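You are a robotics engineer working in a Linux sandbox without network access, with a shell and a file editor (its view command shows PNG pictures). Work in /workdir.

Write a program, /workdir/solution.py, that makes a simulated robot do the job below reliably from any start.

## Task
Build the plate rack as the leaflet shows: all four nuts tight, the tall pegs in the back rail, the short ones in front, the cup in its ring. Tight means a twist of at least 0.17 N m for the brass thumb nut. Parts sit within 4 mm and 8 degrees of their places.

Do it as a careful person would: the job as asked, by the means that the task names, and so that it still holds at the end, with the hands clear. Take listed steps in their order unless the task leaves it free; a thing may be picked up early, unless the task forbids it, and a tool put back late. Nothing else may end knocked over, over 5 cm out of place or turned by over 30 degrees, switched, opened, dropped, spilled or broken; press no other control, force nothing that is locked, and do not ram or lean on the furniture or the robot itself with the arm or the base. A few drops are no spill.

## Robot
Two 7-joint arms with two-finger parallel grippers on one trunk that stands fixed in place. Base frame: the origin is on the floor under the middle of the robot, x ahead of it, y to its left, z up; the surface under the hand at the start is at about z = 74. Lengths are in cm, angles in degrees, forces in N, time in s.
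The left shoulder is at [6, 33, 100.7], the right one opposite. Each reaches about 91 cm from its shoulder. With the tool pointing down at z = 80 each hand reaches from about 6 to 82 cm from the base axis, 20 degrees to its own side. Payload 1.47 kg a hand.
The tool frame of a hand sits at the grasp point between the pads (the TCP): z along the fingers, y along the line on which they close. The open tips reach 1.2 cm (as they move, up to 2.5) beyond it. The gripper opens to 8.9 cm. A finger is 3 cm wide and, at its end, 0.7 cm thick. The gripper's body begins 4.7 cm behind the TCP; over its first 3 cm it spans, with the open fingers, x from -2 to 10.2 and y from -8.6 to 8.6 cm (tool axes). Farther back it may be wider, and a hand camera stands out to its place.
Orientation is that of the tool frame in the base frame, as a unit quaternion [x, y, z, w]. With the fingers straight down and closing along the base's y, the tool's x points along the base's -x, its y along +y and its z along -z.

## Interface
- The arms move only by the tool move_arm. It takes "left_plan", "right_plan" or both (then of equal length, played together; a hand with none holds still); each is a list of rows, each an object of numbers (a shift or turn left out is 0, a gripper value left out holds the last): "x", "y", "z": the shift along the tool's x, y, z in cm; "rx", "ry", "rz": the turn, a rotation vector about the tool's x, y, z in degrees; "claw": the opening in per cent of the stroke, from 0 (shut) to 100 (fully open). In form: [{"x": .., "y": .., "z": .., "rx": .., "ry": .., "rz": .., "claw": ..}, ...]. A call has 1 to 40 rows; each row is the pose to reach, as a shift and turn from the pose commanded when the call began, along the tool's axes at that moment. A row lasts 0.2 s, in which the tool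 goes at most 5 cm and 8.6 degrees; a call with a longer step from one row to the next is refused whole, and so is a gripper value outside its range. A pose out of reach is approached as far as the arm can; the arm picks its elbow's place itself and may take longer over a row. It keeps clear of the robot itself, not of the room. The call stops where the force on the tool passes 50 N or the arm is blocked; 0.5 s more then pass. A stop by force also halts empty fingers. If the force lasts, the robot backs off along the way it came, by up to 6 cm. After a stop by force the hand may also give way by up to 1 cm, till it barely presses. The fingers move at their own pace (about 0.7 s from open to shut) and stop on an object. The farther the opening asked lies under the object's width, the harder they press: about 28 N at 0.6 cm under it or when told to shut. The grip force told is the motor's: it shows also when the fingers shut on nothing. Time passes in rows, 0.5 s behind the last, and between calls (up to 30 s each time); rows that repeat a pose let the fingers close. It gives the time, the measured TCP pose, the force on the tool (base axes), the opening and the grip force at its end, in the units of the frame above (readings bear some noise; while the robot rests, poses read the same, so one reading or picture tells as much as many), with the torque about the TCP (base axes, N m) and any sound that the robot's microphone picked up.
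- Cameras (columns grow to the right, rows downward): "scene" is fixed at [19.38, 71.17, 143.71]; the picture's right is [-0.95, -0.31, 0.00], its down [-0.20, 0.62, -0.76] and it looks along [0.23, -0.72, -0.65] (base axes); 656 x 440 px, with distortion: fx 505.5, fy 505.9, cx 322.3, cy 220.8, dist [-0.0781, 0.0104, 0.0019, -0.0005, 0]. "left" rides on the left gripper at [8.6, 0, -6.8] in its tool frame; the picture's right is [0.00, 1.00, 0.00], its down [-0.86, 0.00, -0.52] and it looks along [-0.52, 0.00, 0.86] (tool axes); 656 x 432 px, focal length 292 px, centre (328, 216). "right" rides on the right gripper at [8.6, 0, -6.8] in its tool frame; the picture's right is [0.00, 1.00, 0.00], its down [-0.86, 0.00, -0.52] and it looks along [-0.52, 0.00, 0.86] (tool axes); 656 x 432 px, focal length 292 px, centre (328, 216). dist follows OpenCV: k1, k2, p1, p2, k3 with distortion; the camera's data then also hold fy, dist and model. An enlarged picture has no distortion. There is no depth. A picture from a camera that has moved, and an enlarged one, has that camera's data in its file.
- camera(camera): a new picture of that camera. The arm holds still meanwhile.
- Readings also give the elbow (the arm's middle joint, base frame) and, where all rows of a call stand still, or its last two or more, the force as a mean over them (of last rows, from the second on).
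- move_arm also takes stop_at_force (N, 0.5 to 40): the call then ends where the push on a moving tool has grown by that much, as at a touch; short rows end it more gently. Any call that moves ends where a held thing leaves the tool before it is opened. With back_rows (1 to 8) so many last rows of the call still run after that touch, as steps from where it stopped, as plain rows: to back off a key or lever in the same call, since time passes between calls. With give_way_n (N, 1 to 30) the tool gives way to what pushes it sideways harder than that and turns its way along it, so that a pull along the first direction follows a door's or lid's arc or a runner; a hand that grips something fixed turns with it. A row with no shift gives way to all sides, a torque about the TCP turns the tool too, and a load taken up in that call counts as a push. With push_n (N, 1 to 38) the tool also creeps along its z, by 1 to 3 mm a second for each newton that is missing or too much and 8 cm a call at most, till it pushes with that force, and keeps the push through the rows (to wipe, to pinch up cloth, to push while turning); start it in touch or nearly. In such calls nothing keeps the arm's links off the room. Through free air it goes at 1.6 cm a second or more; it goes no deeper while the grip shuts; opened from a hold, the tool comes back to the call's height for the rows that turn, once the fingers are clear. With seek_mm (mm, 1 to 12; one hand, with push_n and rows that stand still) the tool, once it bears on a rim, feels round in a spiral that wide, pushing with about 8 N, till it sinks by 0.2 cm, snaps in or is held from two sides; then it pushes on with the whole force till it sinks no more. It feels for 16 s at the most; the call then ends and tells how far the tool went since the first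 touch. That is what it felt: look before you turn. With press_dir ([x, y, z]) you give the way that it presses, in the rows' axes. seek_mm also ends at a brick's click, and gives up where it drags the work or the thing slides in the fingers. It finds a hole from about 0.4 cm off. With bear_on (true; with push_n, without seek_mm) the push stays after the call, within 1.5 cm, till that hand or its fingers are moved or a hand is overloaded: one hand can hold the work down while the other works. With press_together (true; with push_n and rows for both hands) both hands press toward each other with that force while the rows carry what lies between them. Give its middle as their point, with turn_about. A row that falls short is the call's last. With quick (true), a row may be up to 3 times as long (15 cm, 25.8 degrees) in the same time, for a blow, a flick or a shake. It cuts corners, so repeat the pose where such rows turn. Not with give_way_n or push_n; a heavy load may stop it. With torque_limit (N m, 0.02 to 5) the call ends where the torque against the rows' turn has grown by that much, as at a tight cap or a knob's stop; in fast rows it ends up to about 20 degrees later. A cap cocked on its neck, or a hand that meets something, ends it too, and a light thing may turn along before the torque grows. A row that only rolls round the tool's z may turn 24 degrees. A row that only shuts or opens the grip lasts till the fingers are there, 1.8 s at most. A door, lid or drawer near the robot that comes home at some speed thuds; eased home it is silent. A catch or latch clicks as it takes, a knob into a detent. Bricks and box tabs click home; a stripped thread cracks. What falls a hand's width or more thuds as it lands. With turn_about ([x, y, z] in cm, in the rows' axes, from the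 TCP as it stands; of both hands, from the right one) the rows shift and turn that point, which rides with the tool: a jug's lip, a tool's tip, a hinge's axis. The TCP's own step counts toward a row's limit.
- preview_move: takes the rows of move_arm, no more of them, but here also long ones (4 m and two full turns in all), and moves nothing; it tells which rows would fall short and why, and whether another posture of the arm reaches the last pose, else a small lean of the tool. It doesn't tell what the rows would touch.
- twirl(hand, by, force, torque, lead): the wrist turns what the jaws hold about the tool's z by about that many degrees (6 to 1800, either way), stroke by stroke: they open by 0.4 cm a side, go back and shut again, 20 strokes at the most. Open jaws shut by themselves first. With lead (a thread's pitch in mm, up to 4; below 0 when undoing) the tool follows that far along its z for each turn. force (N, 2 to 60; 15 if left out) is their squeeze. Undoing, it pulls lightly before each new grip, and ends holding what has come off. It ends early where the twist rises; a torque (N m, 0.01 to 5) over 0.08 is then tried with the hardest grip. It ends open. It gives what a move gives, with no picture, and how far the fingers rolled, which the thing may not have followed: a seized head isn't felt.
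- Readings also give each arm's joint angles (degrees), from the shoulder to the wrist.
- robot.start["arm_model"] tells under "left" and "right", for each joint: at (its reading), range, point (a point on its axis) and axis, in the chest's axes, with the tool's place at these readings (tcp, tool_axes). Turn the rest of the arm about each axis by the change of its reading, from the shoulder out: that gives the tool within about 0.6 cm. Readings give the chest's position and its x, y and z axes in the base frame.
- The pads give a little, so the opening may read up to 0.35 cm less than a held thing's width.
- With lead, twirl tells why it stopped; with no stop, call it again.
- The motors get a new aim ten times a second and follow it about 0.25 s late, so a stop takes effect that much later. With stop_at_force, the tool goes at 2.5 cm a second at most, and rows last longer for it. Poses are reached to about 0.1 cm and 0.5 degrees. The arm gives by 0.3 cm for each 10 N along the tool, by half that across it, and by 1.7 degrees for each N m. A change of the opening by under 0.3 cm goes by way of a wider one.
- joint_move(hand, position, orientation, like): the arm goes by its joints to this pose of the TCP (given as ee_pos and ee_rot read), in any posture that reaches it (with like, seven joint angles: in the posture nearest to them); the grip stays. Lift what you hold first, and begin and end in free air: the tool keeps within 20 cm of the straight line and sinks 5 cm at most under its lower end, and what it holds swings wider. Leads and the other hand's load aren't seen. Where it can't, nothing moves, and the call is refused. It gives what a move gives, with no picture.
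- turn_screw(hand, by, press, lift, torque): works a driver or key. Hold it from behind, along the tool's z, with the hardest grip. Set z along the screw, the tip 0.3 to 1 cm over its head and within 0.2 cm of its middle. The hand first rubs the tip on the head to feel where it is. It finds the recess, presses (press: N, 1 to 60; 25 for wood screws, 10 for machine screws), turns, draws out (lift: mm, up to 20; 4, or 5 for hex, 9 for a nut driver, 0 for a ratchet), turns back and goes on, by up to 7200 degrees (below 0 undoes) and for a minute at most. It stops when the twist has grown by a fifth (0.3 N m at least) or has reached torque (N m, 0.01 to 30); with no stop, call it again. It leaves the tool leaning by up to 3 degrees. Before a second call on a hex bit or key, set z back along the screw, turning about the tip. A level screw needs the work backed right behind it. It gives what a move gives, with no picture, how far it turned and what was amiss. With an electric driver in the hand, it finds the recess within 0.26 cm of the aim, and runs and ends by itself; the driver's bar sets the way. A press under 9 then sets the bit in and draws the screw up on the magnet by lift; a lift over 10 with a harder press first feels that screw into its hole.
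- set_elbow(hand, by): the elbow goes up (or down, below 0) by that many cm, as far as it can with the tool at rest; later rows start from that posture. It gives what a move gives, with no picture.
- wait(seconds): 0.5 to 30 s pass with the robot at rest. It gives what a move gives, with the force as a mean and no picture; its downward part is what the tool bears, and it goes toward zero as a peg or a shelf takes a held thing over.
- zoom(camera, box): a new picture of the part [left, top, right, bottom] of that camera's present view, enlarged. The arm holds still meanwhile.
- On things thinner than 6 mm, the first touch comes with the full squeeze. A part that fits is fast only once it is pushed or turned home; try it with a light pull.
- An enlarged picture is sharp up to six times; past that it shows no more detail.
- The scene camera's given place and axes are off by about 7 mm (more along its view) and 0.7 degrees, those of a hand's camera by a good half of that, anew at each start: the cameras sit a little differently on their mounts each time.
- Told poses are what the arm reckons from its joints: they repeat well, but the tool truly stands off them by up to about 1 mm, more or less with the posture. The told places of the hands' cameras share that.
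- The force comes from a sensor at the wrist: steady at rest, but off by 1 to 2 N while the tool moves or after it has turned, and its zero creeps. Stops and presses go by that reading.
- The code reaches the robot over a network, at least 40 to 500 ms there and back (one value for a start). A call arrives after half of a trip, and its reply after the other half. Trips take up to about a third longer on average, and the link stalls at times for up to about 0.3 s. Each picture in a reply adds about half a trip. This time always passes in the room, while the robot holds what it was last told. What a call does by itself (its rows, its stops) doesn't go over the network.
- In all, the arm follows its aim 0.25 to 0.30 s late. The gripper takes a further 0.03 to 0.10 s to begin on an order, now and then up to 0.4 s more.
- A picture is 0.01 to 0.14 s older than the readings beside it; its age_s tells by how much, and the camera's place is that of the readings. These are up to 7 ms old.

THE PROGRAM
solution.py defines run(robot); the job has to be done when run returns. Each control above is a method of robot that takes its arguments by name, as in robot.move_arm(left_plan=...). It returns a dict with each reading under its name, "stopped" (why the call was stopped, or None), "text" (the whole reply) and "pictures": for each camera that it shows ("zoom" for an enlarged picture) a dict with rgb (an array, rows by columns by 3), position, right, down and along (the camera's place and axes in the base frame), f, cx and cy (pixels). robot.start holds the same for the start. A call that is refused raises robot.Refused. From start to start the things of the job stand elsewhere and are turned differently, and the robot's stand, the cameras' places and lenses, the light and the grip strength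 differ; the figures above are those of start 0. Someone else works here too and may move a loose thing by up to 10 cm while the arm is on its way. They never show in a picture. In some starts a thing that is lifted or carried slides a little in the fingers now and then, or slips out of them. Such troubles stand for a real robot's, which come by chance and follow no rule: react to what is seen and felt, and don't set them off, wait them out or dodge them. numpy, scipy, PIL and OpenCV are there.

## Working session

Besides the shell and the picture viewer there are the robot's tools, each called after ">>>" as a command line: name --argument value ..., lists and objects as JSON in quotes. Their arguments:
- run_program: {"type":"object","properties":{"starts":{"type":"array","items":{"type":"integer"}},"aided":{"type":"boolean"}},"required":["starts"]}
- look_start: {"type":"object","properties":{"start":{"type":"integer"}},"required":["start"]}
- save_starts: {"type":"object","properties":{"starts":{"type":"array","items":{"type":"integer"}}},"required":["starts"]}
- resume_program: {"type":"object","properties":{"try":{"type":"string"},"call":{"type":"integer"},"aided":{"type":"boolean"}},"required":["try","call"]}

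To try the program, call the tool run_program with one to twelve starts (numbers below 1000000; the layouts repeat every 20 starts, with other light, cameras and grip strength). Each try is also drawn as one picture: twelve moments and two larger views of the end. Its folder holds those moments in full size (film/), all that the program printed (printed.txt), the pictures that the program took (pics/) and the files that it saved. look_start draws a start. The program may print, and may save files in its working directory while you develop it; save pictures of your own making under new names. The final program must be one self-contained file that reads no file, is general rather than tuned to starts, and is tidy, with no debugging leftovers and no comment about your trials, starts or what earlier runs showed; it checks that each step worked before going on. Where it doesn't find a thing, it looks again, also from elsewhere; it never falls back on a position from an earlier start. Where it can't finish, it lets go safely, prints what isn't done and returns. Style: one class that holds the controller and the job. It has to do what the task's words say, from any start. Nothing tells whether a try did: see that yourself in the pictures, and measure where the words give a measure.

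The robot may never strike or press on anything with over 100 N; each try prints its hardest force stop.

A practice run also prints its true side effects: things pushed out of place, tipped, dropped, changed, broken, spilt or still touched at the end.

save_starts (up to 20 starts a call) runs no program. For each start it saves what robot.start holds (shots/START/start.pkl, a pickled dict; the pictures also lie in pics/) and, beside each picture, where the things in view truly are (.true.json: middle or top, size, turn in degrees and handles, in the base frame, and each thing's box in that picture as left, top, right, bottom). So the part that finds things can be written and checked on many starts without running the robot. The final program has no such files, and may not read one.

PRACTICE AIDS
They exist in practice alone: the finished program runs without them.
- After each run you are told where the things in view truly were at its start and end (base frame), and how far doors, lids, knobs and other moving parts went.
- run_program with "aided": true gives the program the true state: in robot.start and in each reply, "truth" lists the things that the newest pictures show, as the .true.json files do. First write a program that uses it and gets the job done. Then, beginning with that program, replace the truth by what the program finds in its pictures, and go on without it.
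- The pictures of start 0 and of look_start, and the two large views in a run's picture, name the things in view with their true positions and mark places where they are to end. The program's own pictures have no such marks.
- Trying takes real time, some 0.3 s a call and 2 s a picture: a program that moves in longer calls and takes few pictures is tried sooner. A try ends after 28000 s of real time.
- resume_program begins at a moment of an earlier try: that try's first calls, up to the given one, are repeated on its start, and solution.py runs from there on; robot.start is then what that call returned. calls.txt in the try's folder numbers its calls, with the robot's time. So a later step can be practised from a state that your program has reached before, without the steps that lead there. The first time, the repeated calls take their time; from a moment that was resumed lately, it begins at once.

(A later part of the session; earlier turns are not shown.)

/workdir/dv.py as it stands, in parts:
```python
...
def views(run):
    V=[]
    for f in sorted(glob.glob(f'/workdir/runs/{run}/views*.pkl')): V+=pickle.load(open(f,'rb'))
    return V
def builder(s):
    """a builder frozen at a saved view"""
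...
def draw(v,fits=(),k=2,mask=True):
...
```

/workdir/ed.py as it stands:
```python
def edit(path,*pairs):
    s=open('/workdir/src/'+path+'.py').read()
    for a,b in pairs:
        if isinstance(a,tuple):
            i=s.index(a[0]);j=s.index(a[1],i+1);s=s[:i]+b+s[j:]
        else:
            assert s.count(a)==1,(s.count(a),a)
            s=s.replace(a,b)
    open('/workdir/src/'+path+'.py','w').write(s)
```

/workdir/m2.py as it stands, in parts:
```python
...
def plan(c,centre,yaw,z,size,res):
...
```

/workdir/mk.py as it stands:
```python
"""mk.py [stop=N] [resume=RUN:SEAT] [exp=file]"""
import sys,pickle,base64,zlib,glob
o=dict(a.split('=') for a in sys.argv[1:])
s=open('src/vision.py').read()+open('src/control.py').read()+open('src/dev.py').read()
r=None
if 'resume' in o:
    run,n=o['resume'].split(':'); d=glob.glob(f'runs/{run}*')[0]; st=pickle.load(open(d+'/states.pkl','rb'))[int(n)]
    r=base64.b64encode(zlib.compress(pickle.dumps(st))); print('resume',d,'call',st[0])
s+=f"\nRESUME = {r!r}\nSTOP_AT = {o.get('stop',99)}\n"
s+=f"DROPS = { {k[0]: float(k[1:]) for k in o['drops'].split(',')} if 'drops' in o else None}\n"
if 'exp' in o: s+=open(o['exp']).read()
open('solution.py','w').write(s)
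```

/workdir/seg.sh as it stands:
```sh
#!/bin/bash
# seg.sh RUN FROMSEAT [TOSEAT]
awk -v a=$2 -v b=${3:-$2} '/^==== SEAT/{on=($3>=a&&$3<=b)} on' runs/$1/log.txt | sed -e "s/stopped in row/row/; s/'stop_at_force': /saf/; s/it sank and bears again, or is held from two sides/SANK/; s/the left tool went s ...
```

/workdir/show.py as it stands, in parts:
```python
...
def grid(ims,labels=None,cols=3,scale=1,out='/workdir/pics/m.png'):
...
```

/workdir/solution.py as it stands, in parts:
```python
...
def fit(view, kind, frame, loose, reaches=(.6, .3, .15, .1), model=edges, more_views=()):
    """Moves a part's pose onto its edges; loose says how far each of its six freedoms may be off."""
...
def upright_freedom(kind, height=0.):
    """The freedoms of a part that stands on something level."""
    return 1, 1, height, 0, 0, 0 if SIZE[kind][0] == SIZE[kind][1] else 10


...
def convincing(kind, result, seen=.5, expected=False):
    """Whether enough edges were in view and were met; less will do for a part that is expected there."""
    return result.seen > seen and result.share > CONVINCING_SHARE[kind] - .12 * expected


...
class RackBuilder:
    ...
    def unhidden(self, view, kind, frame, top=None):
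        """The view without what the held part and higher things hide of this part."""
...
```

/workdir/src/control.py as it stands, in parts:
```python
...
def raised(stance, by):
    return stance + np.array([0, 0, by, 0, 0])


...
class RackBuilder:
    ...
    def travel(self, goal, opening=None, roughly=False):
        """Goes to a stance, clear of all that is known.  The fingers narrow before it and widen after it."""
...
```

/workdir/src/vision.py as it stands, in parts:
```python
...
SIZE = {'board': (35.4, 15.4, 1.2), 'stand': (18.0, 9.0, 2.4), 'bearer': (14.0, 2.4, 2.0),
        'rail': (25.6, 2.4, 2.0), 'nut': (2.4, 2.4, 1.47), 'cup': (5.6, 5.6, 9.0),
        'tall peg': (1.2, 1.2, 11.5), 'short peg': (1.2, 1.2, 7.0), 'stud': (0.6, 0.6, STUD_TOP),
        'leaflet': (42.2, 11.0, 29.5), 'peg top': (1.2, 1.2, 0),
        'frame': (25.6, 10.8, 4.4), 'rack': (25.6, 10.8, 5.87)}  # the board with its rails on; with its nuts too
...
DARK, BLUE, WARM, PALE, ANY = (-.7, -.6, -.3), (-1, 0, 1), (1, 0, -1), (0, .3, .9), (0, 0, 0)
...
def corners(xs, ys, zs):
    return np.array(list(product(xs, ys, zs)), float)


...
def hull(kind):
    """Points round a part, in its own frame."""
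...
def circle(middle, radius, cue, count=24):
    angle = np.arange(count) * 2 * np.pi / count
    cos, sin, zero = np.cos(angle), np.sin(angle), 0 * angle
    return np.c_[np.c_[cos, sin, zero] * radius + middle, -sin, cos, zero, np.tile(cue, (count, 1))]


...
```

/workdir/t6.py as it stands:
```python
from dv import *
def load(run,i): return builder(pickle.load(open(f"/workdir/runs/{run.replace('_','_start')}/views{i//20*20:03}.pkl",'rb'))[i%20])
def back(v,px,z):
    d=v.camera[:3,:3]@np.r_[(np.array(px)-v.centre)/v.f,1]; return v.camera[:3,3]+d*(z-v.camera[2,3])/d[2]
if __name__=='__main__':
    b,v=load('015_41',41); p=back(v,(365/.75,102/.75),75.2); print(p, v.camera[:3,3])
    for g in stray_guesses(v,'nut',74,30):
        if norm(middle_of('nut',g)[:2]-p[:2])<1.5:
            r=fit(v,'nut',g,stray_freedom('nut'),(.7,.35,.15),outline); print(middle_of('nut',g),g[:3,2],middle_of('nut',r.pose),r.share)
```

>>> run_program --starts '[99,108,109,110,111,112,113,114,115,116,117,118]'

```text
start 99: the program ran to its end; ended at 1090 s after 627 calls; force stops 0; side effects: none; picture: runs/020_start99/film.png
truly, at the start (base frame, cm): blue drip board middle [46.5, 5.8, 76.8], turned -90.0 degrees; notched bearer middle [41.3, 27.5, 75.0], turned 94.0 degrees; peg rail middle [25.8, 9.4, 75.0], turned -94.0 degrees; notched bearer middle [47.4, 35.4, 75.0], turned -91.0 degrees; peg rail middle [31.1, 13.6, 75.0], turned -90.0 degrees; short peg middle [48.1, -17.4, 77.9], turned -91.0 degrees; short peg middle [44.5, -17.3, 77.9], turned -91.0 degrees; short peg middle [40.9, -17.2, 77.9], turned -91.0 degrees; short peg middle [37.3, -17.2, 77.9], turned -91.0 degrees; short peg middle [33.7, -17.1, 77.9], turned -91.0 degrees; tall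 peg middle [48.0, -23.0, 80.1], turned -91.0 degrees; tall peg middle [44.4, -22.9, 80.1], turned -91.0 degrees; tall peg middle [40.8, -22.8, 80.1], turned -91.0 degrees; tall peg middle [37.2, -22.8, 80.1], turned -91.0 degrees; tall peg middle [33.6, -22.7, 80.1], turned -91.0 degrees; cutlery cup middle [30.9, 36.0, 78.5], turned -159.0 degrees
truly, at the end (base frame, cm): blue drip board middle [46.6, 5.8, 76.8], turned -90.0 degrees; notched bearer middle [46.5, -1.5, 76.2], turned 90.0 degrees; peg rail middle [50.8, 9.8, 77.4], turned -90.0 degrees; notched bearer middle [46.6, 21.0, 76.2], turned -90.0 degrees; peg rail middle [42.3, 9.8, 77.4], turned -90.0 degrees; short peg middle [42.3, 2.9, 80.3], turned -135.0 degrees; short peg middle [42.3, 6.3, 80.3], turned 180.0 degrees; short peg middle [42.3, 9.8, 80.3], turned -180.0 degrees; short peg middle [42.4, 13.2, 80.3], turned -172.0 degrees; short peg middle [42.4, 16.5, 80.3], turned -180.0 degrees; tall peg middle [50.7, 3.0, 82.5], turned -135.0 degrees; tall peg middle [50.8, 6.4, 82.5], turned -180.0 degrees; tall peg middle [50.8, 9.8, 82.5], turned 180.0 degrees; tall peg middle [50.8, 13.2, 82.5], turned -179.0 degrees; tall peg middle [50.8, 16.6, 82.5], turned -180.0 degrees; cutlery cup middle [46.5, -7.8, 79.7], turned -160.0 degrees
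Trying again: the nut was not where it had been seen.
The rack is built.

start 108: the program ran to its end; ended at 1298 s after 641 calls; force stops 0; side effects: none; picture: runs/020_start108/film.png
truly, at the start (base frame, cm): blue drip board middle [57.4, 20.4, 76.8], turned -87.0 degrees; notched bearer middle [56.9, 42.8, 75.0], turned -81.0 degrees; peg rail middle [35.7, 21.6, 75.0], turned -88.0 degrees; notched bearer middle [55.7, 50.2, 75.0], turned 93.0 degrees; peg rail middle [43.7, 16.7, 75.0], turned -85.0 degrees; short peg middle [59.1, -6.7, 77.9], turned -67.0 degrees; short peg middle [55.8, -8.1, 77.9], turned -67.0 degrees; short peg middle [52.5, -9.5, 77.9], turned -67.0 degrees; short peg middle [49.2, -10.9, 77.9], turned -67.0 degrees; short peg middle [45.9, -12.4, 77.9], turned -67.0 degrees; tall peg middle [61.3, -11.8, 80.1], turned -67.0 degrees; tall peg middle [58.0, -13.2, 80.1], turned -67.0 degrees; tall peg middle [54.7, -14.7, 80.1], turned -67.0 degrees; tall peg middle [51.4, -16.1, 80.1], turned -67.0 degrees; tall peg middle [48.1, -17.5, 80.1], turned -67.0 degrees; cutlery cup middle [44.6, 43.5, 78.5], turned -97.0 degrees
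truly, at the end (base frame, cm): blue drip board middle [56.9, 20.2, 76.8], turned -89.0 degrees; notched bearer middle [57.0, 13.0, 76.2], turned -89.0 degrees; peg rail middle [61.0, 24.2, 77.4], turned -89.0 degrees; notched bearer middle [56.6, 35.4, 76.2], turned 91.0 degrees; peg rail middle [52.6, 24.1, 77.4], turned -89.0 degrees; short peg middle [52.7, 17.3, 80.3], turned -120.0 degrees; short peg middle [52.7, 20.7, 80.3], turned 170.0 degrees; short peg middle [52.6, 24.1, 80.3], turned -178.0 degrees; short peg middle [52.6, 27.5, 80.3], turned 1.0 degrees; short peg middle [52.5, 30.9, 80.3], turned 1.0 degrees; tall peg middle [61.1, 17.5, 82.5], turned -122.0 degrees; tall peg middle [61.0, 20.8, 82.5], turned -164.0 degrees; tall peg middle [61.0, 24.3, 82.5], turned -167.0 degrees; tall peg middle [60.9, 27.7, 82.5], turned -164.0 degrees; tall peg middle [60.9, 31.0, 82.5], turned 1.0 degrees; cutlery cup middle [57.2, 6.7, 79.7], turned 174.0 degrees
Trying again: the fingers did not get hold of the nut.
The rack is built.

start 109: the program ran to its end; ended at 1266 s after 609 calls; force stops 0; side effects: none; picture: runs/020_start109/film.png
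truly, at the start (base frame, cm): blue drip board middle [54.9, 16.3, 76.8], turned -91.0 degrees; notched bearer middle [55.2, 38.6, 75.0], turned -85.0 degrees; peg rail middle [38.8, 15.0, 75.0], turned -89.0 degrees; notched bearer middle [42.6, 46.1, 75.0], turned -115.0 degrees; peg rail middle [43.4, 11.5, 75.0], turned -89.0 degrees; short peg middle [67.5, -17.6, 77.9], turned -119.0 degrees; short peg middle [64.4, -15.9, 77.9], turned -119.0 degrees; short peg middle [61.2, -14.1, 77.9], turned -119.0 degrees; short peg middle [58.1, -12.4, 77.9], turned -119.0 degrees; short peg middle [55.0, -10.6, 77.9], turned -119.0 degrees; tall peg middle [64.8, -22.5, 80.1], turned -119.0 degrees; tall peg middle [61.7, -20.8, 80.1], turned -119.0 degrees; tall peg middle [58.5, -19.0, 80.1], turned -119.0 degrees; tall peg middle [55.4, -17.3, 80.1], turned -119.0 degrees; tall peg middle [52.2, -15.5, 80.1], turned -119.0 degrees; cutlery cup middle [38.2, 36.0, 78.5], turned -120.0 degrees
truly, at the end (base frame, cm): blue drip board middle [54.8, 16.3, 76.8], turned -91.0 degrees; notched bearer middle [55.1, 31.6, 76.2], turned -91.0 degrees; peg rail middle [59.1, 20.2, 77.4], turned -91.0 degrees; notched bearer middle [54.6, 9.2, 76.2], turned -91.0 degrees; peg rail middle [50.7, 20.5, 77.4], turned -91.0 degrees; short peg middle [50.5, 13.7, 80.3], turned -78.0 degrees; short peg middle [50.6, 17.1, 80.3], turned -2.0 degrees; short peg middle [50.6, 20.5, 80.3], turned 178.0 degrees; short peg middle [50.7, 23.9, 80.3], turned 178.0 degrees; short peg middle [50.8, 27.3, 80.3], turned 178.0 degrees; tall peg middle [58.9, 13.4, 82.5], turned -1.0 degrees; tall peg middle [59.0, 16.8, 82.5], turned 178.0 degrees; tall peg middle [59.1, 20.2, 82.5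], turned -179.0 degrees; tall peg middle [59.1, 23.6, 82.5], turned 178.0 degrees; tall peg middle [59.2, 27.0, 82.5], turned 178.0 degrees; cutlery cup middle [54.5, 2.8, 79.7], turned 149.0 degrees
The rack is built.

start 110: the program ran to its end; ended at 1224 s after 666 calls; force stops 0; side effects: none; picture: runs/020_start110/film.png
truly, at the start (base frame, cm): blue drip board middle [57.3, 2.0, 76.8], turned -91.0 degrees; notched bearer middle [56.1, 26.6, 75.0], turned -98.0 degrees; peg rail middle [34.6, -1.3, 75.0], turned -91.0 degrees; notched bearer middle [62.8, 34.5, 75.0], turned -92.0 degrees; peg rail middle [43.4, 6.3, 75.0], turned -76.0 degrees; short peg middle [66.9, -26.8, 77.9], turned -105.0 degrees; short peg middle [63.4, -25.9, 77.9], turned -105.0 degrees; short peg middle [59.9, -25.0, 77.9], turned -105.0 degrees; short peg middle [56.4, -24.1, 77.9], turned -105.0 degrees; short peg middle [52.9, -23.2, 77.9], turned -105.0 degrees; tall peg middle [65.5, -32.2, 80.1], turned -105.0 degrees; tall peg middle [62.0, -31.3, 80.1], turned -105.0 degrees; tall peg middle [58.5, -30.4, 80.1], turned -105.0 degrees; tall peg middle [55.0, -29.5, 80.1], turned -105.0 degrees; tall peg middle [51.5, -28.6, 80.1], turned -105.0 degrees; cutlery cup middle [41.0, 28.7, 78.5], turned 18.0 degrees
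truly, at the end (base frame, cm): blue drip board middle [57.2, 2.0, 76.8], turned -91.0 degrees; notched bearer middle [57.1, -5.2, 76.2], turned -91.0 degrees; peg rail middle [61.4, 5.9, 77.4], turned -91.0 degrees; notched bearer middle [57.4, 17.2, 76.2], turned -91.0 degrees; peg rail middle [53.1, 6.1, 77.4], turned -91.0 degrees; short peg middle [53.0, -0.7, 80.3], turned 33.0 degrees; short peg middle [53.0, 2.7, 80.3], turned 11.0 degrees; short peg middle [53.1, 6.1, 80.3], turned -1.0 degrees; short peg middle [53.1, 9.5, 80.3], turned -1.0 degrees; short peg middle [53.1, 12.9, 80.3], turned -1.0 degrees; tall peg middle [61.3, -0.9, 82.5], turned -1.0 degrees; tall peg middle [61.4, 2.5, 82.5], turned -1.0 degrees; tall peg middle [61.4, 5.9, 82.5], turned -1.0 degrees; tall peg middle [61.4, 9.3, 82.5], turned -1.0 degrees; tall peg middle [61.5, 12.7, 82.5], turned -39.0 degrees; cutlery cup middle [57.0, -11.6, 79.7], turned 45.0 degrees
The rack is built.

start 111: the program ran to its end; ended at 1137 s after 608 calls; force stops 0; side effects: none; picture: runs/020_start111/film.png
truly, at the start (base frame, cm): blue drip board middle [55.4, 11.5, 76.8], turned -88.0 degrees; notched bearer middle [53.1, 37.8, 75.0], turned -43.0 degrees; peg rail middle [35.3, 18.5, 75.0], turned -89.0 degrees; notched bearer middle [52.3, 47.5, 75.0], turned -96.0 degrees; peg rail middle [42.8, 16.8, 75.0], turned -85.0 degrees; short peg middle [60.6, -18.7, 77.9], turned -124.0 degrees; short peg middle [57.6, -16.7, 77.9], turned -124.0 degrees; short peg middle [54.6, -14.7, 77.9], turned -124.0 degrees; short peg middle [51.6, -12.7, 77.9], turned -124.0 degrees; short peg middle [48.6, -10.7, 77.9], turned -124.0 degrees; tall peg middle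 [57.5, -23.4, 80.1], turned -124.0 degrees; tall peg middle [54.5, -21.4, 80.1], turned -124.0 degrees; tall peg middle [51.5, -19.4, 80.1], turned -124.0 degrees; tall peg middle [48.5, -17.4, 80.1], turned -124.0 degrees; tall peg middle [45.5, -15.4, 80.1], turned -124.0 degrees; cutlery cup middle [38.2, 40.1, 78.5], turned 32.0 degrees
truly, at the end (base frame, cm): blue drip board middle [55.1, 11.9, 76.8], turned -87.0 degrees; notched bearer middle [55.5, 4.7, 76.2], turned -87.0 degrees; peg rail middle [59.1, 16.1, 77.4], turned -87.0 degrees; notched bearer middle [54.3, 27.1, 76.2], turned -87.0 degrees; peg rail middle [50.7, 15.7, 77.4], turned -87.0 degrees; short peg middle [51.1, 8.9, 80.3], turned -42.0 degrees; short peg middle [50.9, 12.3, 80.3], turned -177.0 degrees; short peg middle [50.7, 15.7, 80.3], turned -177.0 degrees; short peg middle [50.5, 19.1, 80.3], turned -177.0 degrees; short peg middle [50.3, 22.5, 80.3], turned -177.0 degrees; tall peg middle [59.5, 9.3, 82.5], turned -162.0 degrees; tall peg middle [59.3, 12.7, 82.5], turned -177.0 degrees; tall peg middle [59.1, 16.1, 82.5], turned -177.0 degrees; tall peg middle [58.9, 19.5, 82.5], turned -173.0 degrees; tall peg middle [58.7, 22.9, 82.5], turned -177.0 degrees; cutlery cup middle [55.8, -1.6, 79.7], turned -55.0 degrees
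The rack is built.

start 112: the program ran to its end; ended at 1159 s after 623 calls; force stops 0; side effects: none; picture: runs/020_start112/film.png
truly, at the start (base frame, cm): blue drip board middle [60.1, 10.0, 76.8], turned -88.0 degrees; notched bearer middle [74.4, 41.0, 75.0], turned 85.0 degrees; peg rail middle [40.5, 7.4, 75.0], turned -95.0 degrees; notched bearer middle [59.8, 34.5, 75.0], turned 79.0 degrees; peg rail middle [48.4, 8.4, 75.0], turned -91.0 degrees; short peg middle [68.5, -21.1, 77.9], turned -112.0 degrees; short peg middle [65.2, -19.7, 77.9], turned -112.0 degrees; short peg middle [61.9, -18.3, 77.9], turned -112.0 degrees; short peg middle [58.6, -17.0, 77.9], turned -112.0 degrees; short peg middle [55.2, -15.6, 77.9], turned -112.0 degrees; tall peg middle [66.4, -26.3, 80.1], turned -112.0 degrees; tall peg middle [63.1, -24.9, 80.1], turned -112.0 degrees; tall peg middle [59.8, -23.5, 80.1], turned -112.0 degrees; tall peg middle [56.4, -22.2, 80.1], turned -112.0 degrees; tall peg middle [53.1, -20.8, 80.1], turned -112.0 degrees; cutlery cup middle [45.4, 32.4, 78.5], turned 142.0 degrees
truly, at the end (base frame, cm): blue drip board middle [59.6, 10.1, 76.8], turned -88.0 degrees; notched bearer middle [59.0, 25.2, 76.2], turned 92.0 degrees; peg rail middle [63.7, 14.2, 77.4], turned -88.0 degrees; notched bearer middle [59.9, 2.8, 76.2], turned 92.0 degrees; peg rail middle [55.3, 13.9, 77.4], turned -88.0 degrees; short peg middle [55.6, 7.1, 80.3], turned -42.0 degrees; short peg middle [55.5, 10.5, 80.3], turned 33.0 degrees; short peg middle [55.3, 13.9, 80.3], turned 2.0 degrees; short peg middle [55.2, 17.3, 80.3], turned -177.0 degrees; short peg middle [55.0, 20.7, 80.3], turned -178.0 degrees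; tall peg middle [63.9, 7.4, 82.5], turned 2.0 degrees; tall peg middle [63.8, 10.8, 82.5], turned 2.0 degrees; tall peg middle [63.7, 14.2, 82.5], turned -164.0 degrees; tall peg middle [63.5, 17.6, 82.5], turned -178.0 degrees; tall peg middle [63.4, 20.9, 82.5], turned -178.0 degrees; cutlery cup middle [60.2, -3.5, 79.7], turned 48.0 degrees
Trying again: the rail slipped out of the fingers.
The rack is built.

start 113: the program ran to its end; ended at 1428 s after 625 calls; force stops 0; side effects: none; picture: runs/020_start113/film.png
truly, at the start (base frame, cm): blue drip board middle [55.5, 13.2, 76.8], turned -87.0 degrees; notched bearer middle [57.1, 36.1, 75.0], turned 90.0 degrees; peg rail middle [37.3, 16.7, 75.0], turned -94.0 degrees; notched bearer middle [66.9, 47.9, 75.0], turned -83.0 degrees; peg rail middle [42.9, 19.8, 75.0], turned -94.0 degrees; short peg middle [67.7, -15.9, 77.9], turned -109.0 degrees; short peg middle [64.3, -14.8, 77.9], turned -109.0 degrees; short peg middle [60.9, -13.6, 77.9], turned -109.0 degrees; short peg middle [57.5, -12.4, 77.9], turned -109.0 degrees; short peg middle [54.1, -11.2, 77.9], turned -109.0 degrees; tall peg middle [65.9, -21.2, 80.1], turned -109.0 degrees; tall peg middle [62.5, -20.1, 80.1], turned -109.0 degrees; tall peg middle [59.1, -18.9, 80.1], turned -109.0 degrees; tall peg middle [55.7, -17.7, 80.1], turned -109.0 degrees; tall peg middle [52.3, -16.5, 80.1], turned -109.0 degrees; cutlery cup middle [41.4, 41.0, 78.5], turned 16.0 degrees
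truly, at the end (base frame, cm): blue drip board middle [54.9, 13.5, 76.8], turned -86.0 degrees; notched bearer middle [55.4, 6.2, 76.2], turned 94.0 degrees; peg rail middle [58.9, 17.7, 77.4], turned -87.0 degrees; notched bearer middle [54.0, 28.7, 76.2], turned -87.0 degrees; peg rail middle [50.5, 17.2, 77.4], turned -87.0 degrees; short peg middle [50.9, 10.5, 80.3], turned -118.0 degrees; short peg middle [50.7, 13.9, 80.3], turned 3.0 degrees; short peg middle [50.5, 17.2, 80.3], turned -152.0 degrees; short peg middle [50.3, 20.6, 80.3], turned -150.0 degrees; short peg middle [50.1, 24.0, 80.3], turned -175.0 degrees; tall peg middle [59.3, 10.9, 82.5], turned 8.0 degrees; tall peg middle [59.1, 14.2, 82.5], turned -176.0 degrees; tall peg middle [58.9, 17.7, 82.5], turned -170.0 degrees; tall peg middle [58.7, 21.1, 82.5], turned -177.0 degrees; tall peg middle [58.5, 24.4, 82.5], turned -177.0 degrees; cutlery cup middle [55.8, -0.1, 79.7], turned -71.0 degrees
The rack is built.

start 114: the program ran to its end; ended at 1318 s after 625 calls; force stops 0; side effects: none; picture: runs/020_start114/film.png
truly, at the start (base frame, cm): blue drip board middle [46.3, 24.9, 76.8], turned -89.0 degrees; notched bearer middle [52.8, 52.3, 75.0], turned 77.0 degrees; peg rail middle [26.5, 24.2, 75.0], turned -97.0 degrees; notched bearer middle [35.3, 55.9, 75.0], turned 69.0 degrees; peg rail middle [33.7, 21.4, 75.0], turned -87.0 degrees; short peg middle [54.8, -0.6, 77.9], turned -64.0 degrees; short peg middle [51.5, -2.1, 77.9], turned -64.0 degrees; short peg middle [48.3, -3.7, 77.9], turned -64.0 degrees; short peg middle [45.1, -5.3, 77.9], turned -64.0 degrees; short peg middle [41.8, -6.8, 77.9], turned -64.0 degrees; tall peg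 middle [57.2, -5.6, 80.1], turned -64.0 degrees; tall peg middle [54.0, -7.2, 80.1], turned -64.0 degrees; tall peg middle [50.7, -8.7, 80.1], turned -64.0 degrees; tall peg middle [47.5, -10.3, 80.1], turned -64.0 degrees; tall peg middle [44.2, -11.9, 80.1], turned -64.0 degrees; cutlery cup middle [28.5, 47.5, 78.5], turned -89.0 degrees
truly, at the end (base frame, cm): blue drip board middle [46.1, 24.8, 76.8], turned -89.0 degrees; notched bearer middle [46.0, 40.0, 76.2], turned 91.0 degrees; peg rail middle [50.3, 28.8, 77.4], turned -89.0 degrees; notched bearer middle [46.2, 17.6, 76.2], turned 90.0 degrees; peg rail middle [41.9, 28.8, 77.4], turned -90.0 degrees; short peg middle [41.9, 22.0, 80.3], turned -45.0 degrees; short peg middle [41.9, 25.4, 80.3], turned -165.0 degrees; short peg middle [41.9, 28.8, 80.3], turned 1.0 degrees; short peg middle [41.9, 32.2, 80.3], turned 1.0 degrees; short peg middle [41.8, 35.6, 80.3], turned -23.0 degrees; tall peg middle [50.4, 22.0, 82.5], turned -105.0 degrees; tall peg middle [50.3, 25.4, 82.5], turned 6.0 degrees; tall peg middle [50.3, 28.8, 82.5], turned 7.0 degrees; tall peg middle [50.3, 32.2, 82.5], turned 1.0 degrees; tall peg middle [50.2, 35.6, 82.5], turned 0.0 degrees; cutlery cup middle [46.2, 11.2, 79.7], turned -118.0 degrees
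Trying again: the nut was not where it had been seen.
Trying again: the nut slipped out of the fingers.
The rack is built.

start 115: the program ran to its end; ended at 1408 s after 691 calls; force stops 0; side effects: none; picture: runs/020_start115/film.png
truly, at the start (base frame, cm): blue drip board middle [57.8, 17.1, 76.8], turned -90.0 degrees; notched bearer middle [56.6, 41.7, 75.0], turned -98.0 degrees; peg rail middle [37.3, 18.7, 75.0], turned -88.0 degrees; notched bearer middle [57.0, 50.9, 75.0], turned 98.0 degrees; peg rail middle [46.4, 14.2, 75.0], turned -93.0 degrees; short peg middle [74.2, -9.9, 77.9], turned -100.0 degrees; short peg middle [70.6, -9.2, 77.9], turned -100.0 degrees; short peg middle [67.1, -8.6, 77.9], turned -100.0 degrees; short peg middle [63.5, -8.0, 77.9], turned -100.0 degrees; short peg middle [60.0, -7.3, 77.9], turned -100.0 degrees; tall peg middle [73.2, -15.4, 80.1], turned -100.0 degrees; tall peg middle [69.6, -14.7, 80.1], turned -100.0 degrees; tall peg middle [66.1, -14.1, 80.1], turned -100.0 degrees; tall peg middle [62.5, -13.5, 80.1], turned -100.0 degrees; tall peg middle [59.0, -12.8, 80.1], turned -100.0 degrees; cutlery cup middle [42.8, 39.0, 78.5], turned -140.0 degrees
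truly, at the end (base frame, cm): blue drip board middle [57.5, 17.1, 76.8], turned -90.0 degrees; notched bearer middle [57.4, 9.8, 76.2], turned -90.0 degrees; peg rail middle [61.7, 21.0, 77.4], turned -90.0 degrees; notched bearer middle [57.5, 32.3, 76.2], turned 89.0 degrees; peg rail middle [53.3, 21.0, 77.4], turned -90.0 degrees; short peg middle [74.1, -9.9, 77.9], turned -100.0 degrees; short peg middle [53.3, 17.6, 80.3], turned -78.0 degrees; short peg middle [53.3, 21.1, 80.3], turned 179.0 degrees; short peg middle [53.3, 24.5, 80.3], turned -180.0 degrees; short peg middle [53.3, 27.8, 80.3], turned -166.0 degrees; tall peg middle [61.6, 14.2, 82.5], turned -60.0 degrees; tall peg middle [61.6, 17.6, 82.5], turned 169.0 degrees; tall peg middle [61.7, 21.0, 82.5], turned 180.0 degrees; tall peg middle [61.7, 24.4, 82.5], turned -179.0 degrees; tall peg middle [61.7, 27.8, 82.5], turned 180.0 degrees; cutlery cup middle [42.8, 39.0, 78.5], turned -140.0 degrees
Trying again: the peg stand was not where it had been seen.
Trying again: the peg stand was not where it had been seen.
Trying again: the peg stand was not where it had been seen.
Trying again: the peg stand was not where it had been seen.
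Trying again: the peg stand was not where it had been seen.
Trying again: the peg stand was not where it had been seen.
Trying again: the peg stand was not where it had been seen.
Trying again: the peg stand was not where it had been seen.
Trying again: the peg stand was not where it had been seen.
Trying again: the peg stand was not where it had been seen.
Trying again: the peg stand was not where it had been seen.
Trying again: the peg stand was not where it had been seen.
Stopped: a step went wrong time and again. Not done: short peg, cup

start 116: the program ran to its end; ended at 1151 s after 635 calls; force stops 0; side effects: none; picture: runs/020_start116/film.png
truly, at the start (base frame, cm): blue drip board middle [61.7, 16.9, 76.8], turned -92.0 degrees; notched bearer middle [62.2, 42.4, 75.0], turned -114.0 degrees; peg rail middle [39.7, 17.3, 75.0], turned -91.0 degrees; notched bearer middle [68.6, 49.8, 75.0], turned -88.0 degrees; peg rail middle [47.3, 21.3, 75.0], turned -78.0 degrees; short peg middle [66.9, -4.9, 77.9], turned -87.0 degrees; short peg middle [63.3, -5.0, 77.9], turned -87.0 degrees; short peg middle [59.7, -5.2, 77.9], turned -87.0 degrees; short peg middle [56.1, -5.3, 77.9], turned -87.0 degrees; short peg middle [52.5, -5.5, 77.9], turned -87.0 degrees; tall peg middle [67.2, -10.5, 80.1], turned -87.0 degrees; tall peg middle [63.6, -10.6, 80.1], turned -87.0 degrees; tall peg middle [60.0, -10.8, 80.1], turned -87.0 degrees; tall peg middle [56.4, -10.9, 80.1], turned -87.0 degrees; tall peg middle [52.8, -11.1, 80.1], turned -87.0 degrees; cutlery cup middle [45.9, 42.9, 78.5], turned -4.0 degrees
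truly, at the end (base frame, cm): blue drip board middle [61.5, 16.9, 76.8], turned -92.0 degrees; notched bearer middle [61.2, 9.7, 76.2], turned -92.0 degrees; peg rail middle [65.8, 20.8, 77.4], turned -92.0 degrees; notched bearer middle [62.0, 32.1, 76.2], turned -92.0 degrees; peg rail middle [57.3, 21.1, 77.4], turned -92.0 degrees; short peg middle [57.1, 14.3, 80.3], turned -150.0 degrees; short peg middle [57.2, 17.7, 80.3], turned -155.0 degrees; short peg middle [57.4, 21.1, 80.3], turned 178.0 degrees; short peg middle [57.5, 24.4, 80.3], turned 178.0 degrees; short peg middle [57.6, 27.9, 80.3], turned 17.0 degrees; tall peg middle [65.5, 14.0, 82.5], turned -137.0 degrees; tall peg middle [65.6, 17.4, 82.5], turned 178.0 degrees; tall peg middle [65.7, 20.8, 82.5], turned 178.0 degrees; tall peg middle [65.9, 24.2, 82.5], turned -172.0 degrees; tall peg middle [66.0, 27.6, 82.5], turned 178.0 degrees; cutlery cup middle [61.0, 3.4, 79.7], turned -96.0 degrees
Trying again: the fingers did not get hold of the bearer.
The rack is built.

start 117: the program ran to its end; ended at 1135 s after 622 calls; force stops 0; side effects: none; picture: runs/020_start117/film.png
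truly, at the start (base frame, cm): blue drip board middle [47.4, 21.8, 76.8], turned -92.0 degrees; notched bearer middle [48.7, 43.2, 75.0], turned -95.0 degrees; peg rail middle [28.9, 19.9, 75.0], turned -92.0 degrees; notched bearer middle [47.5, 53.9, 75.0], turned -92.0 degrees; peg rail middle [33.3, 18.1, 75.0], turned -90.0 degrees; short peg middle [53.3, -10.8, 77.9], turned -107.0 degrees; short peg middle [49.8, -9.7, 77.9], turned -107.0 degrees; short peg middle [46.4, -8.6, 77.9], turned -107.0 degrees; short peg middle [43.0, -7.5, 77.9], turned -107.0 degrees; short peg middle [39.5, -6.4, 77.9], turned -107.0 degrees; tall peg middle [51.6, -16.1, 80.1], turned -107.0 degrees; tall peg middle [48.1, -15.0, 80.1], turned -107.0 degrees; tall peg middle [44.7, -13.9, 80.1], turned -107.0 degrees; tall peg middle [41.3, -12.9, 80.1], turned -107.0 degrees; tall peg middle [37.8, -11.8, 80.1], turned -107.0 degrees; cutlery cup middle [33.0, 51.5, 78.5], turned -108.0 degrees
truly, at the end (base frame, cm): blue drip board middle [46.9, 21.9, 76.8], turned -91.0 degrees; notched bearer middle [46.7, 14.7, 76.2], turned -92.0 degrees; peg rail middle [51.2, 25.8, 77.4], turned -91.0 degrees; notched bearer middle [47.3, 37.1, 76.2], turned -92.0 degrees; peg rail middle [42.8, 26.1, 77.4], turned -91.0 degrees; short peg middle [53.2, -10.7, 77.9], turned -108.0 degrees; short peg middle [49.8, -9.6, 77.9], turned -108.0 degrees; short peg middle [46.3, -8.5, 77.9], turned -108.0 degrees; short peg middle [42.9, 29.5, 80.3], turned 179.0 degrees; short peg middle [43.0, 32.9, 80.3], turned 179.0 degrees; tall peg middle [51.1, 19.0, 82.5], turned -151.0 degrees; tall peg middle [51.1, 22.4, 82.5], turned 178.0 degrees; tall peg middle [51.2, 25.8, 82.5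], turned 179.0 degrees; tall peg middle [51.3, 29.2, 82.5], turned -172.0 degrees; tall peg middle [51.4, 32.6, 82.5], turned 179.0 degrees; cutlery cup middle [33.0, 51.5, 78.5], turned -108.0 degrees
Trying again: the peg stand was not where it had been seen.
Trying again: the peg stand was not where it had been seen.
Trying again: the peg stand was not where it had been seen.
Trying again: the peg stand was not where it had been seen.
Trying again: the peg stand was not where it had been seen.
Trying again: the peg stand was not where it had been seen.
Trying again: the peg stand was not where it had been seen.
Trying again: the peg stand was not where it had been seen.
Trying again: the peg stand was not where it had been seen.
Trying again: the peg stand was not where it had been seen.
Trying again: the peg stand was not where it had been seen.
Trying again: the peg stand was not where it had been seen.
Stopped: a step went wrong time and again. Not done: short peg, short peg, short peg, cup

start 118: the program ran to its end; ended at 1527 s after 718 calls; force stops 0; side effects: none; picture: runs/020_start118/film.png
truly, at the start (base frame, cm): blue drip board middle [61.9, 18.6, 76.8], turned -87.0 degrees; notched bearer middle [41.4, 46.0, 75.0], turned 178.0 degrees; peg rail middle [41.6, 18.9, 75.0], turned -83.0 degrees; notched bearer middle [64.1, 48.3, 75.0], turned 109.0 degrees; peg rail middle [49.9, 20.7, 75.0], turned -89.0 degrees; short peg middle [63.9, -7.3, 77.9], turned -73.0 degrees; short peg middle [60.5, -8.4, 77.9], turned -73.0 degrees; short peg middle [57.1, -9.5, 77.9], turned -73.0 degrees; short peg middle [53.6, -10.5, 77.9], turned -73.0 degrees; short peg middle [50.2, -11.6, 77.9], turned -73.0 degrees;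 tall peg middle [65.6, -12.6, 80.1], turned -73.0 degrees; tall peg middle [62.2, -13.7, 80.1], turned -73.0 degrees; tall peg middle [58.7, -14.8, 80.1], turned -73.0 degrees; tall peg middle [55.3, -15.9, 80.1], turned -73.0 degrees; tall peg middle [51.9, -16.9, 80.1], turned -73.0 degrees; cutlery cup middle [48.9, 47.3, 78.5], turned -97.0 degrees
truly, at the end (base frame, cm): blue drip board middle [61.4, 18.6, 76.8], turned -88.0 degrees; notched bearer middle [61.6, 11.4, 76.2], turned 92.0 degrees; peg rail middle [57.1, 22.4, 77.4], turned -88.0 degrees; notched bearer middle [60.9, 33.7, 76.2], turned 92.0 degrees; peg rail middle [65.5, 22.7, 77.4], turned -88.0 degrees; short peg middle [57.3, 15.6, 80.3], turned -118.0 degrees; short peg middle [57.2, 19.0, 80.3], turned -167.0 degrees; short peg middle [57.0, 22.4, 80.3], turned -178.0 degrees; short peg middle [56.9, 25.8, 80.3], turned -178.0 degrees; short peg middle [56.9, 29.2, 80.3], turned -21.0 degrees; tall peg middle [65.7, 15.9, 82.5], turned -118.0 degrees; tall peg middle [65.6, 19.3, 82.5], turned -165.0 degrees; tall peg middle [65.5, 22.7, 82.5], turned -178.0 degrees; tall peg middle [65.4, 26.1, 82.5], turned -166.0 degrees; tall peg middle [65.2, 29.5, 82.5], turned -163.0 degrees; cutlery cup middle [61.9, 5.1, 79.7], turned 175.0 degrees
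Trying again: the rail slipped out of the fingers.
Trying again: the fingers did not get hold of the rail.
Trying again: the fingers did not get hold of the rail.
Trying again: the fingers did not get hold of the rail.
Trying again: the rail had to be drawn clear first.
Trying again: the rail had to be turned upright first.
Trying again: the fingers did not get hold of the rail.
The rack is built.
```

```bash
cd /workdir && cp solution.py /tmp/solution_020.py; python3 ev.py 020; cat > t18.py <<'E'
from t6 import *
ims=[];L=[]
for run in sorted(glob.glob('runs/020*')):
    out=[];n=0
    for i,s in enumerate(views(run[5:])):
        if s['tag']=='look_closely':
            b,v=builder(s); u=b.unhidden(v,'stand',b.stand); r=fit(u,'stand',b.stand,upright_freedom('stand'))
            out.append(f'{r.share*100:.0f}/{r.seen*100:.0f}')
            if not convincing('stand',r,.25) and n<1: n+=1; ims.append(draw(u,[r])); L.append(f'{run[-3:]} {i}')
    print(run[-3:],*out[:11])
grid(ims,L,2,.5)
E
python3 t18.py
```

```text
020_start108 
  7: miss s (z75.0 u1.0 0.99)
020_start109 clean
020_start110 clean
020_start111 clean
020_start112 
  3: slip s (z75.0 u1.0 0.98)
020_start113 
  1: s*4
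020_start114 
  5: moved s (z74.8 u1.0 0.99)
  6: slip s (z74.8 u1.0 0.98)
020_start115 
  17: moved*12
020_start116 
  1: miss s (z75.0 u1.0 0.94)
020_start117 
  15: moved*12
020_start118 
  2: slip s (z75.2 u0.0 0.95) miss s (z74.9 u1.0 0.94) miss s (z75.0 u1.0 0.95) miss s (z74.9 u1.0 0.95) DRAW s (z74.9 u1.0 0.99)
  3: UP s (z75.0 u1.0 0.97) miss s (z75.0 u1.0 0.98)
020_start99 
  7: moved s (z74.7 u1.0 0.96)
108 86/52 93/62 86/64 70/56 72/69 77/59 94/71 65/89 65/76 55/91
109 100/51 97/58 89/58 82/45 84/54 100/65 100/76 95/87 92/81 88/80
110 92/57 86/59 83/64 83/55 76/51 88/63 77/75 73/94 81/91 69/72
111 100/44 100/55 90/71 89/69 88/30 100/56 100/71 92/91 85/74 73/69
112 100/58 100/67 100/49 100/70 100/68 100/63 89/81 92/80 95/72 100/69
113 100/52 94/66 78/69 74/71 86/58 100/65 100/69 91/74 91/73 90/86
114 69/45 87/51 81/68 86/64 80/69 76/57 72/67 90/81 78/84 93/62
115 100/61 99/67 100/67 96/67 81/50 100/65 90/78 100/70 69/69 93/13 86/13
116 93/50 96/63 89/67 86/52 91/61 97/57 88/70 91/90 94/86 91/65
117 74/46 73/51 71/68 66/55 83/60 61/59 59/72 53/94 53/94 53/94 53/94
118 70/53 77/65 83/60 69/50 79/62 81/57 100/74 90/93 94/89 97/88
t99 100/46 91/69 91/72 91/69 92/60 94/61 95/71 82/86 84/76 69/77
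```

View /workdir/pics/m.png

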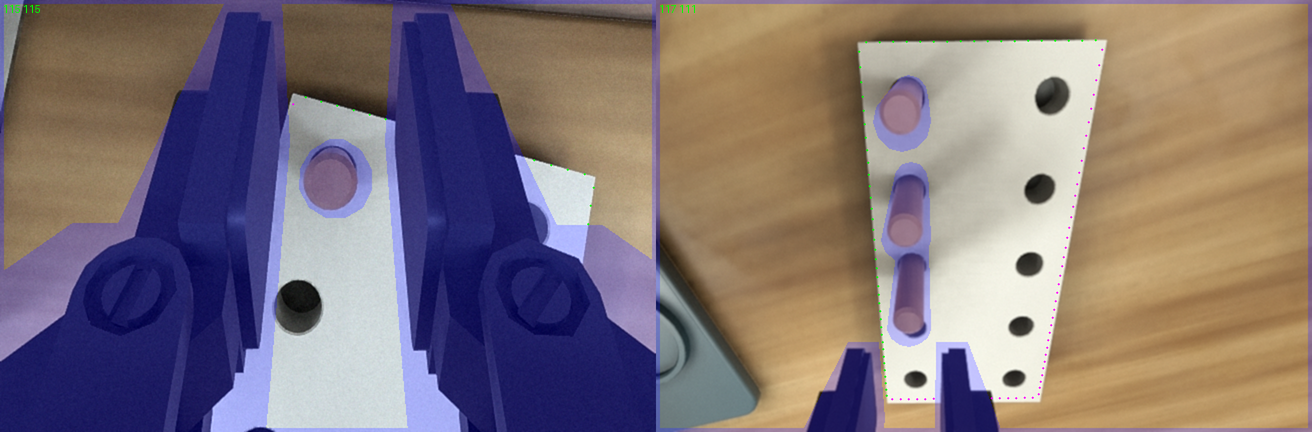

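```bash
cd /workdir && grep -o '"name": "[^"]*\(holder\|stand\)[^}]*}' shots/*/pics/*.true.json | head -2 | cut -c1-400; python3 - <<'E'
import json,glob
for f in glob.glob('/workdir/shots/*/pics/*.true.json'):
    t=json.load(open(f)); t=t if isinstance(t,list) else t['things']
    x=[o for o in t if 'holder' in o['name'] or 'stand' in o['name']]
    if x: print(x[0]); break
E
cat > t19.py <<'E'
from t6 import *
V=[]
for run in sorted(glob.glob('runs/020*')):
    for i,s in enumerate(views(run[5:])):
        if s['tag']=='look_closely' and i<118:
            b,v=builder(s); V.append((b.unhidden(v,'stand',b.stand),b.stand))
V=V[::2]
for size in ((18,9,2.4),(18.2,9.2,2.4),(18.3,9.3,2.4),(18.4,9.2,2.4),(18.4,9.4,2.4),(18,9,2.6),(18,9.2,2.4),(18,9.2,2.6),(18.2,9.2,2.5)):
    SIZE['stand']=size
    r=np.array([fit(u,'stand',f,upright_freedom('stand')).share for u,f in V]); print(size,r.mean().round(3),r.min().round(2))
E
OMP_NUM_THREADS=1 python3 t19.py
```

```text
(18, 9, 2.4) 0.858 0.53
(18.2, 9.2, 2.4) 0.788 0.57
(18.3, 9.3, 2.4) 0.673 0.48
(18.4, 9.2, 2.4) 0.733 0.56
(18.4, 9.4, 2.4) 0.642 0.41
(18, 9, 2.6) 0.994 0.89
(18, 9.2, 2.4) 0.73 0.57
(18, 9.2, 2.6) 0.722 0.47
(18.2, 9.2, 2.5) 0.692 0.55
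```

```bash
cd /workdir && W=165 ./seg.sh 020_start118 2 3 | grep -E 'plan|TROUBLE|strays 2|saf7|draw|push_n|THUD|left the| V[0-9]+ sight' | head -60
```

```text
plan rail left 0.0219 [41.63 19.03 76.85 -83.15 0.] [65.92 23.06 79.25 -87.03 0.] 0
#70 V27 sight 1
#72 t152.8 l mv 8 {saf7} [41.65 18.96 76.8] [-83.2 0.1 0.1] F [-0.2 0. -0.3] M [0. -0.03 0.] o3.28/0 J 55 -32 26 -70
#74 t156.8 l mv 13 [55.6 18.1 84.12] [-85.9 0. 0.] o0.0/22 J 47 -32 48 -80 row 9: the held thing left the tool MEAS
TROUBLE the rail slipped out of the fingers
strays 2 [([47.3 , 18.93, 75.17, 0.04, 0.95, 0.5])]
plan rail left 7.29 [49.91 25.36 76.85 -89.3 0.] [65.64 27.55 79.25 -87.12 0.] -4.5
#84 V31 sight 1.2
#86 t187.6 l mv 18 {saf7} [50.07 25.31 78.86] [-89.6 -0.3 0.2] F [-0.3 0.1 0.5] M [-0.02 0.03 -0.01] o3.28/0 J 41 -30 34 -90 row 14: FORCE LINE
TROUBLE the fingers did not get hold of the rail
strays 2 [([50.1 , 20.84, 74.92, 1. , 0.94, 0.73])]
plan rail left 12.8 [49.99 32.14 77.19 -89.47 24.] [65.22 34.35 79.64 -87.08 24.17] -11.3
#97 V35 sight 1.2
#99 t217.6 l mv 8 {saf7} [50.01 32.13 78.88] [-89.6 24.1 0.] F [-0.1 0.5 0.5] M [-0.01 0. -0.01] o3.28/0 J 26 -34 49 -134 row 5: FORCE LINE
TROUBLE the fingers did not get hold of the rail
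strays 2 [([50.12, 20.84, 75. , 1. , 0.95, 0.72])]
plan rail left 16.9 [50.01 32.14 77.24 -89.43 40.] [65.22 34.33 79.63 -87.05 40.04] -11.3
#110 V39 sight 1
#112 t246.8 l mv 8 {saf7} [49.99 32.13 79.19] [-89.5 40.1 -0.1] F [0.2 0.2 0.3] M [0.02 0.03 -0.03] o3.31/0 J 15 -32 66 -147 row 4: FORCE LINE
TROUBLE the fingers did not get hold of the rail
strays 2 [([50.09, 20.83, 74.93, 1. , 0.95, 0.73])]
plan rail left 16.6 [50.05 25.33 77.11 -89.52 16.] [65.58 27.54 79.57 -87.04 16.15] -4.5
draw -12.3 [50.95 19.99 78.47 -44.52 0.] [1.43 -1.4 -0.]
#123 t284.0 l mv 20 {'push_n': 5} [52.42 18.61 78.41] [-44.3 0. 0.] F [-0.5 0.2 5.4] M [-0.01 0. 0.] o0.0/22 J 47 -30 37 -40
TROUBLE the rail had to be drawn clear first
strays 2 [([51.55, 19.52, 74.9 , 1. , 0.99, 0.87])]
plan rail left 5.97 [51.53 15.02 76.73 89.7 0.] [66.07 18.54 79.25 92.72 -0.33] -4.5
#134 V46 sight 1.2
#136 t319.6 l mv 18 {saf7} [51.5 14.94 76.88] [89.4 0. 0.2] F [-1. -0.7 2.] M [-0.01 -0.06 -0.01] o3.25/0 J 60 -38 37 91
#143 t337.6 l mv 3 {'push_n': 8, 'seek_mm': 2.5} [66.14 18.34 79.32] [92.8 -0. 0.3] F [-0.2 0.3 0.5] M [-0.1 -0.02 -0.03] o2.41/28 J 41 -36 55 88 row 3: SANK MEAS {'
#144 V49 sight 1
#147 V50 sight 1
plan rail left 0.0112 [47.3 18.93 77.02 -92.25 0.] [44.72 21.49 76.85 -90. 0.1] 0
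#150 V51 sight 1
#152 t354.5 l mv 8 {saf7} [47.26 18.94 76.94] [-92.3 0.1 0.1] F [0. 0.1 0.1] M [-0.01 0. -0.01] o3.36/0 J 31 -12 30 -78
#161 t385.0 l mv 38 {'push_n': 5} [40.21 21.39 76.41] [-90.1 -0. -0.3] F [2.8 0.4 4.7] M [0.06 -0.06 -0.03] o0.0/21 J 30 -11 23 -73
TROUBLE the rail had to be turned upright first
strays 2 [([43.76, 21.31, 74.99, 1. , 0.97, 0.9])]
plan rail left 0.0128 [43.76 21.31 76.84 -89.68 0.] [57.29 22.58 79.25 -87.13 0.09] 0
#172 V55 sight 1
#174 t415.8 l mv 8 {saf7} [43.73 21.27 78.43] [-89.8 0.1 0.2] F [-0.3 0. 0.8] M [0.03 0.05 0.] o3.31/0 J 32 -15 30 -76 row 5: FORCE LINE
TROUBLE the fingers did not get hold of the rail
strays 2 [([42.65, 29.41, 74.95, 1. , 0.98, 0.9]), ([42.75, 22.61, 74.93, 1. , 0.75, 0.71])]
plan rail left 0.0102 [42.65 29.41 76.8 -89.18 0.] [57.29 22.59 79.25 -87.14 0.17] 0
#184 V59 sight 1
#186 t445.8 l mv 8 {saf7} [42.66 29.43 76.8] [-89. -0. 0.2] F [0. 0.1 0.1] M [-0.01 0. 0.] o3.28/0 J 26 -20 25 -87
#195 t466.4 l mv 3 {'push_n': 8, 'seek_mm': 2.5} [57.46 22.52 79.22] [-87.4 1.7 -0.5] F [0.3 0.3 0.8] M [-0.03 0.01 -0.01] o2.41/28 J 26 -15 39 -85 row 3: SANK MEAS 
#196 V62 sight 1
#199 V63 sight 1
```

```bash
cd /workdir && python3 - <<'E'
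from ed import edit
edit('vision',("'stand': (18.0, 9.0, 2.4)","'stand': (18.0, 9.0, 2.6)"),
(("    if length != width:\n        rings","\n\n# Edge models"),
"""    if length != width:
        return corners(np.linspace(-.5, .5, int(length)) * length, np.linspace(-.5, .5, 4) * width, np.linspace(0, height, 4))
    levels = np.linspace(0, height, int(height) + 2)
    return np.vstack([circle((0, 0, z), width / 2, ANY, 8 + 4 * int(width)) for z in levels])[:, :3]
"""))
edit('control',("hull(self.held.kind))[::3]])","hull(self.held.kind))[::5]])"),
("convincing('stand', stand, .25)","convincing('stand', stand, .08)"),
("        self.travel(raised(plan.pick, 6.5), opening)\n","        self.travel(raised(plan.pick, 6.5), opening)\n        self.failed_stances[self.hand].append(plan.pick)  # until the part is held\n"),
("None, 0\n                return\n","None, 0\n                self.failed_stances[self.hand].pop()\n                return\n"),
("        self.misses += 1\n        self.failed_stances[self.hand].append(stance)\n","        self.misses += 1\n"))
E
python3 t14.py 2>&1 | tail -20; python3 mk.py
```

```text
017_76 [63.11 39.93 75.19] [ 38.16 -20.76  72.78  51.05]
   left 0.3 [ 63.11  39.93  77.23 -24.49   8.  ] [60.66 46.74 77.03  0.    8.04] 0 2.53
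draw -36.000 [ 62.47  40.22  78.9  -24.49   0.  ] [-1.82  0.83  0.  ]
0.9
016_64 [39.68 -3.93 75.3 ] [ 28.97 -28.87  60.69  43.69]
   left 54.1 [ 38.64  -2.48  76.66 -54.37  64.  ] [  34.26  -15.1    76.91 -120.    -27.91] 0 -0.21
draw -23.298 [40.2  -3.55 79.18 35.63 10.  ] [-3.58 -2.56  0.  ]
4.1
017_81 [49.27 29.91 76.5 ] [ 24.25 -20.61  57.31  58.77]
   left 12.0 [48.34 29.95 78.55 -2.56  0.  ] [ 30.25  29.82  77.25 -90.     0.  ] -1.1 0.35
draw -22.613 [48.07 29.96 80.2  -2.56  0.  ] [-2.    0.09  0.  ]
3.9
017_74 [45.3  35.9  76.28] [ 23.62 -14.23  57.73  59.58]
   left 21.3 [ 45.58  35.62  78.43 -45.    -8.  ] [ 44.01  52.84  76.9  -60.    37.  ] 0 -0.01
draw -23.684 [45.3  35.2  80.15 90.    0.  ] [-0. -2.  0.]
4.1
017_78 [60.39 24.36 75.98] [ 38.56 -19.1   72.76  53.03]
   left 15.4 [60.99 24.36 78.11  0.   -8.  ] [ 43.19  22.77  76.44 -45.    68.  ] 0.6 0.33
draw -25.340 [ 61.24  23.51  79.22 -45.     0.  ] [ 1.41 -1.41  0.  ]
3.1
```

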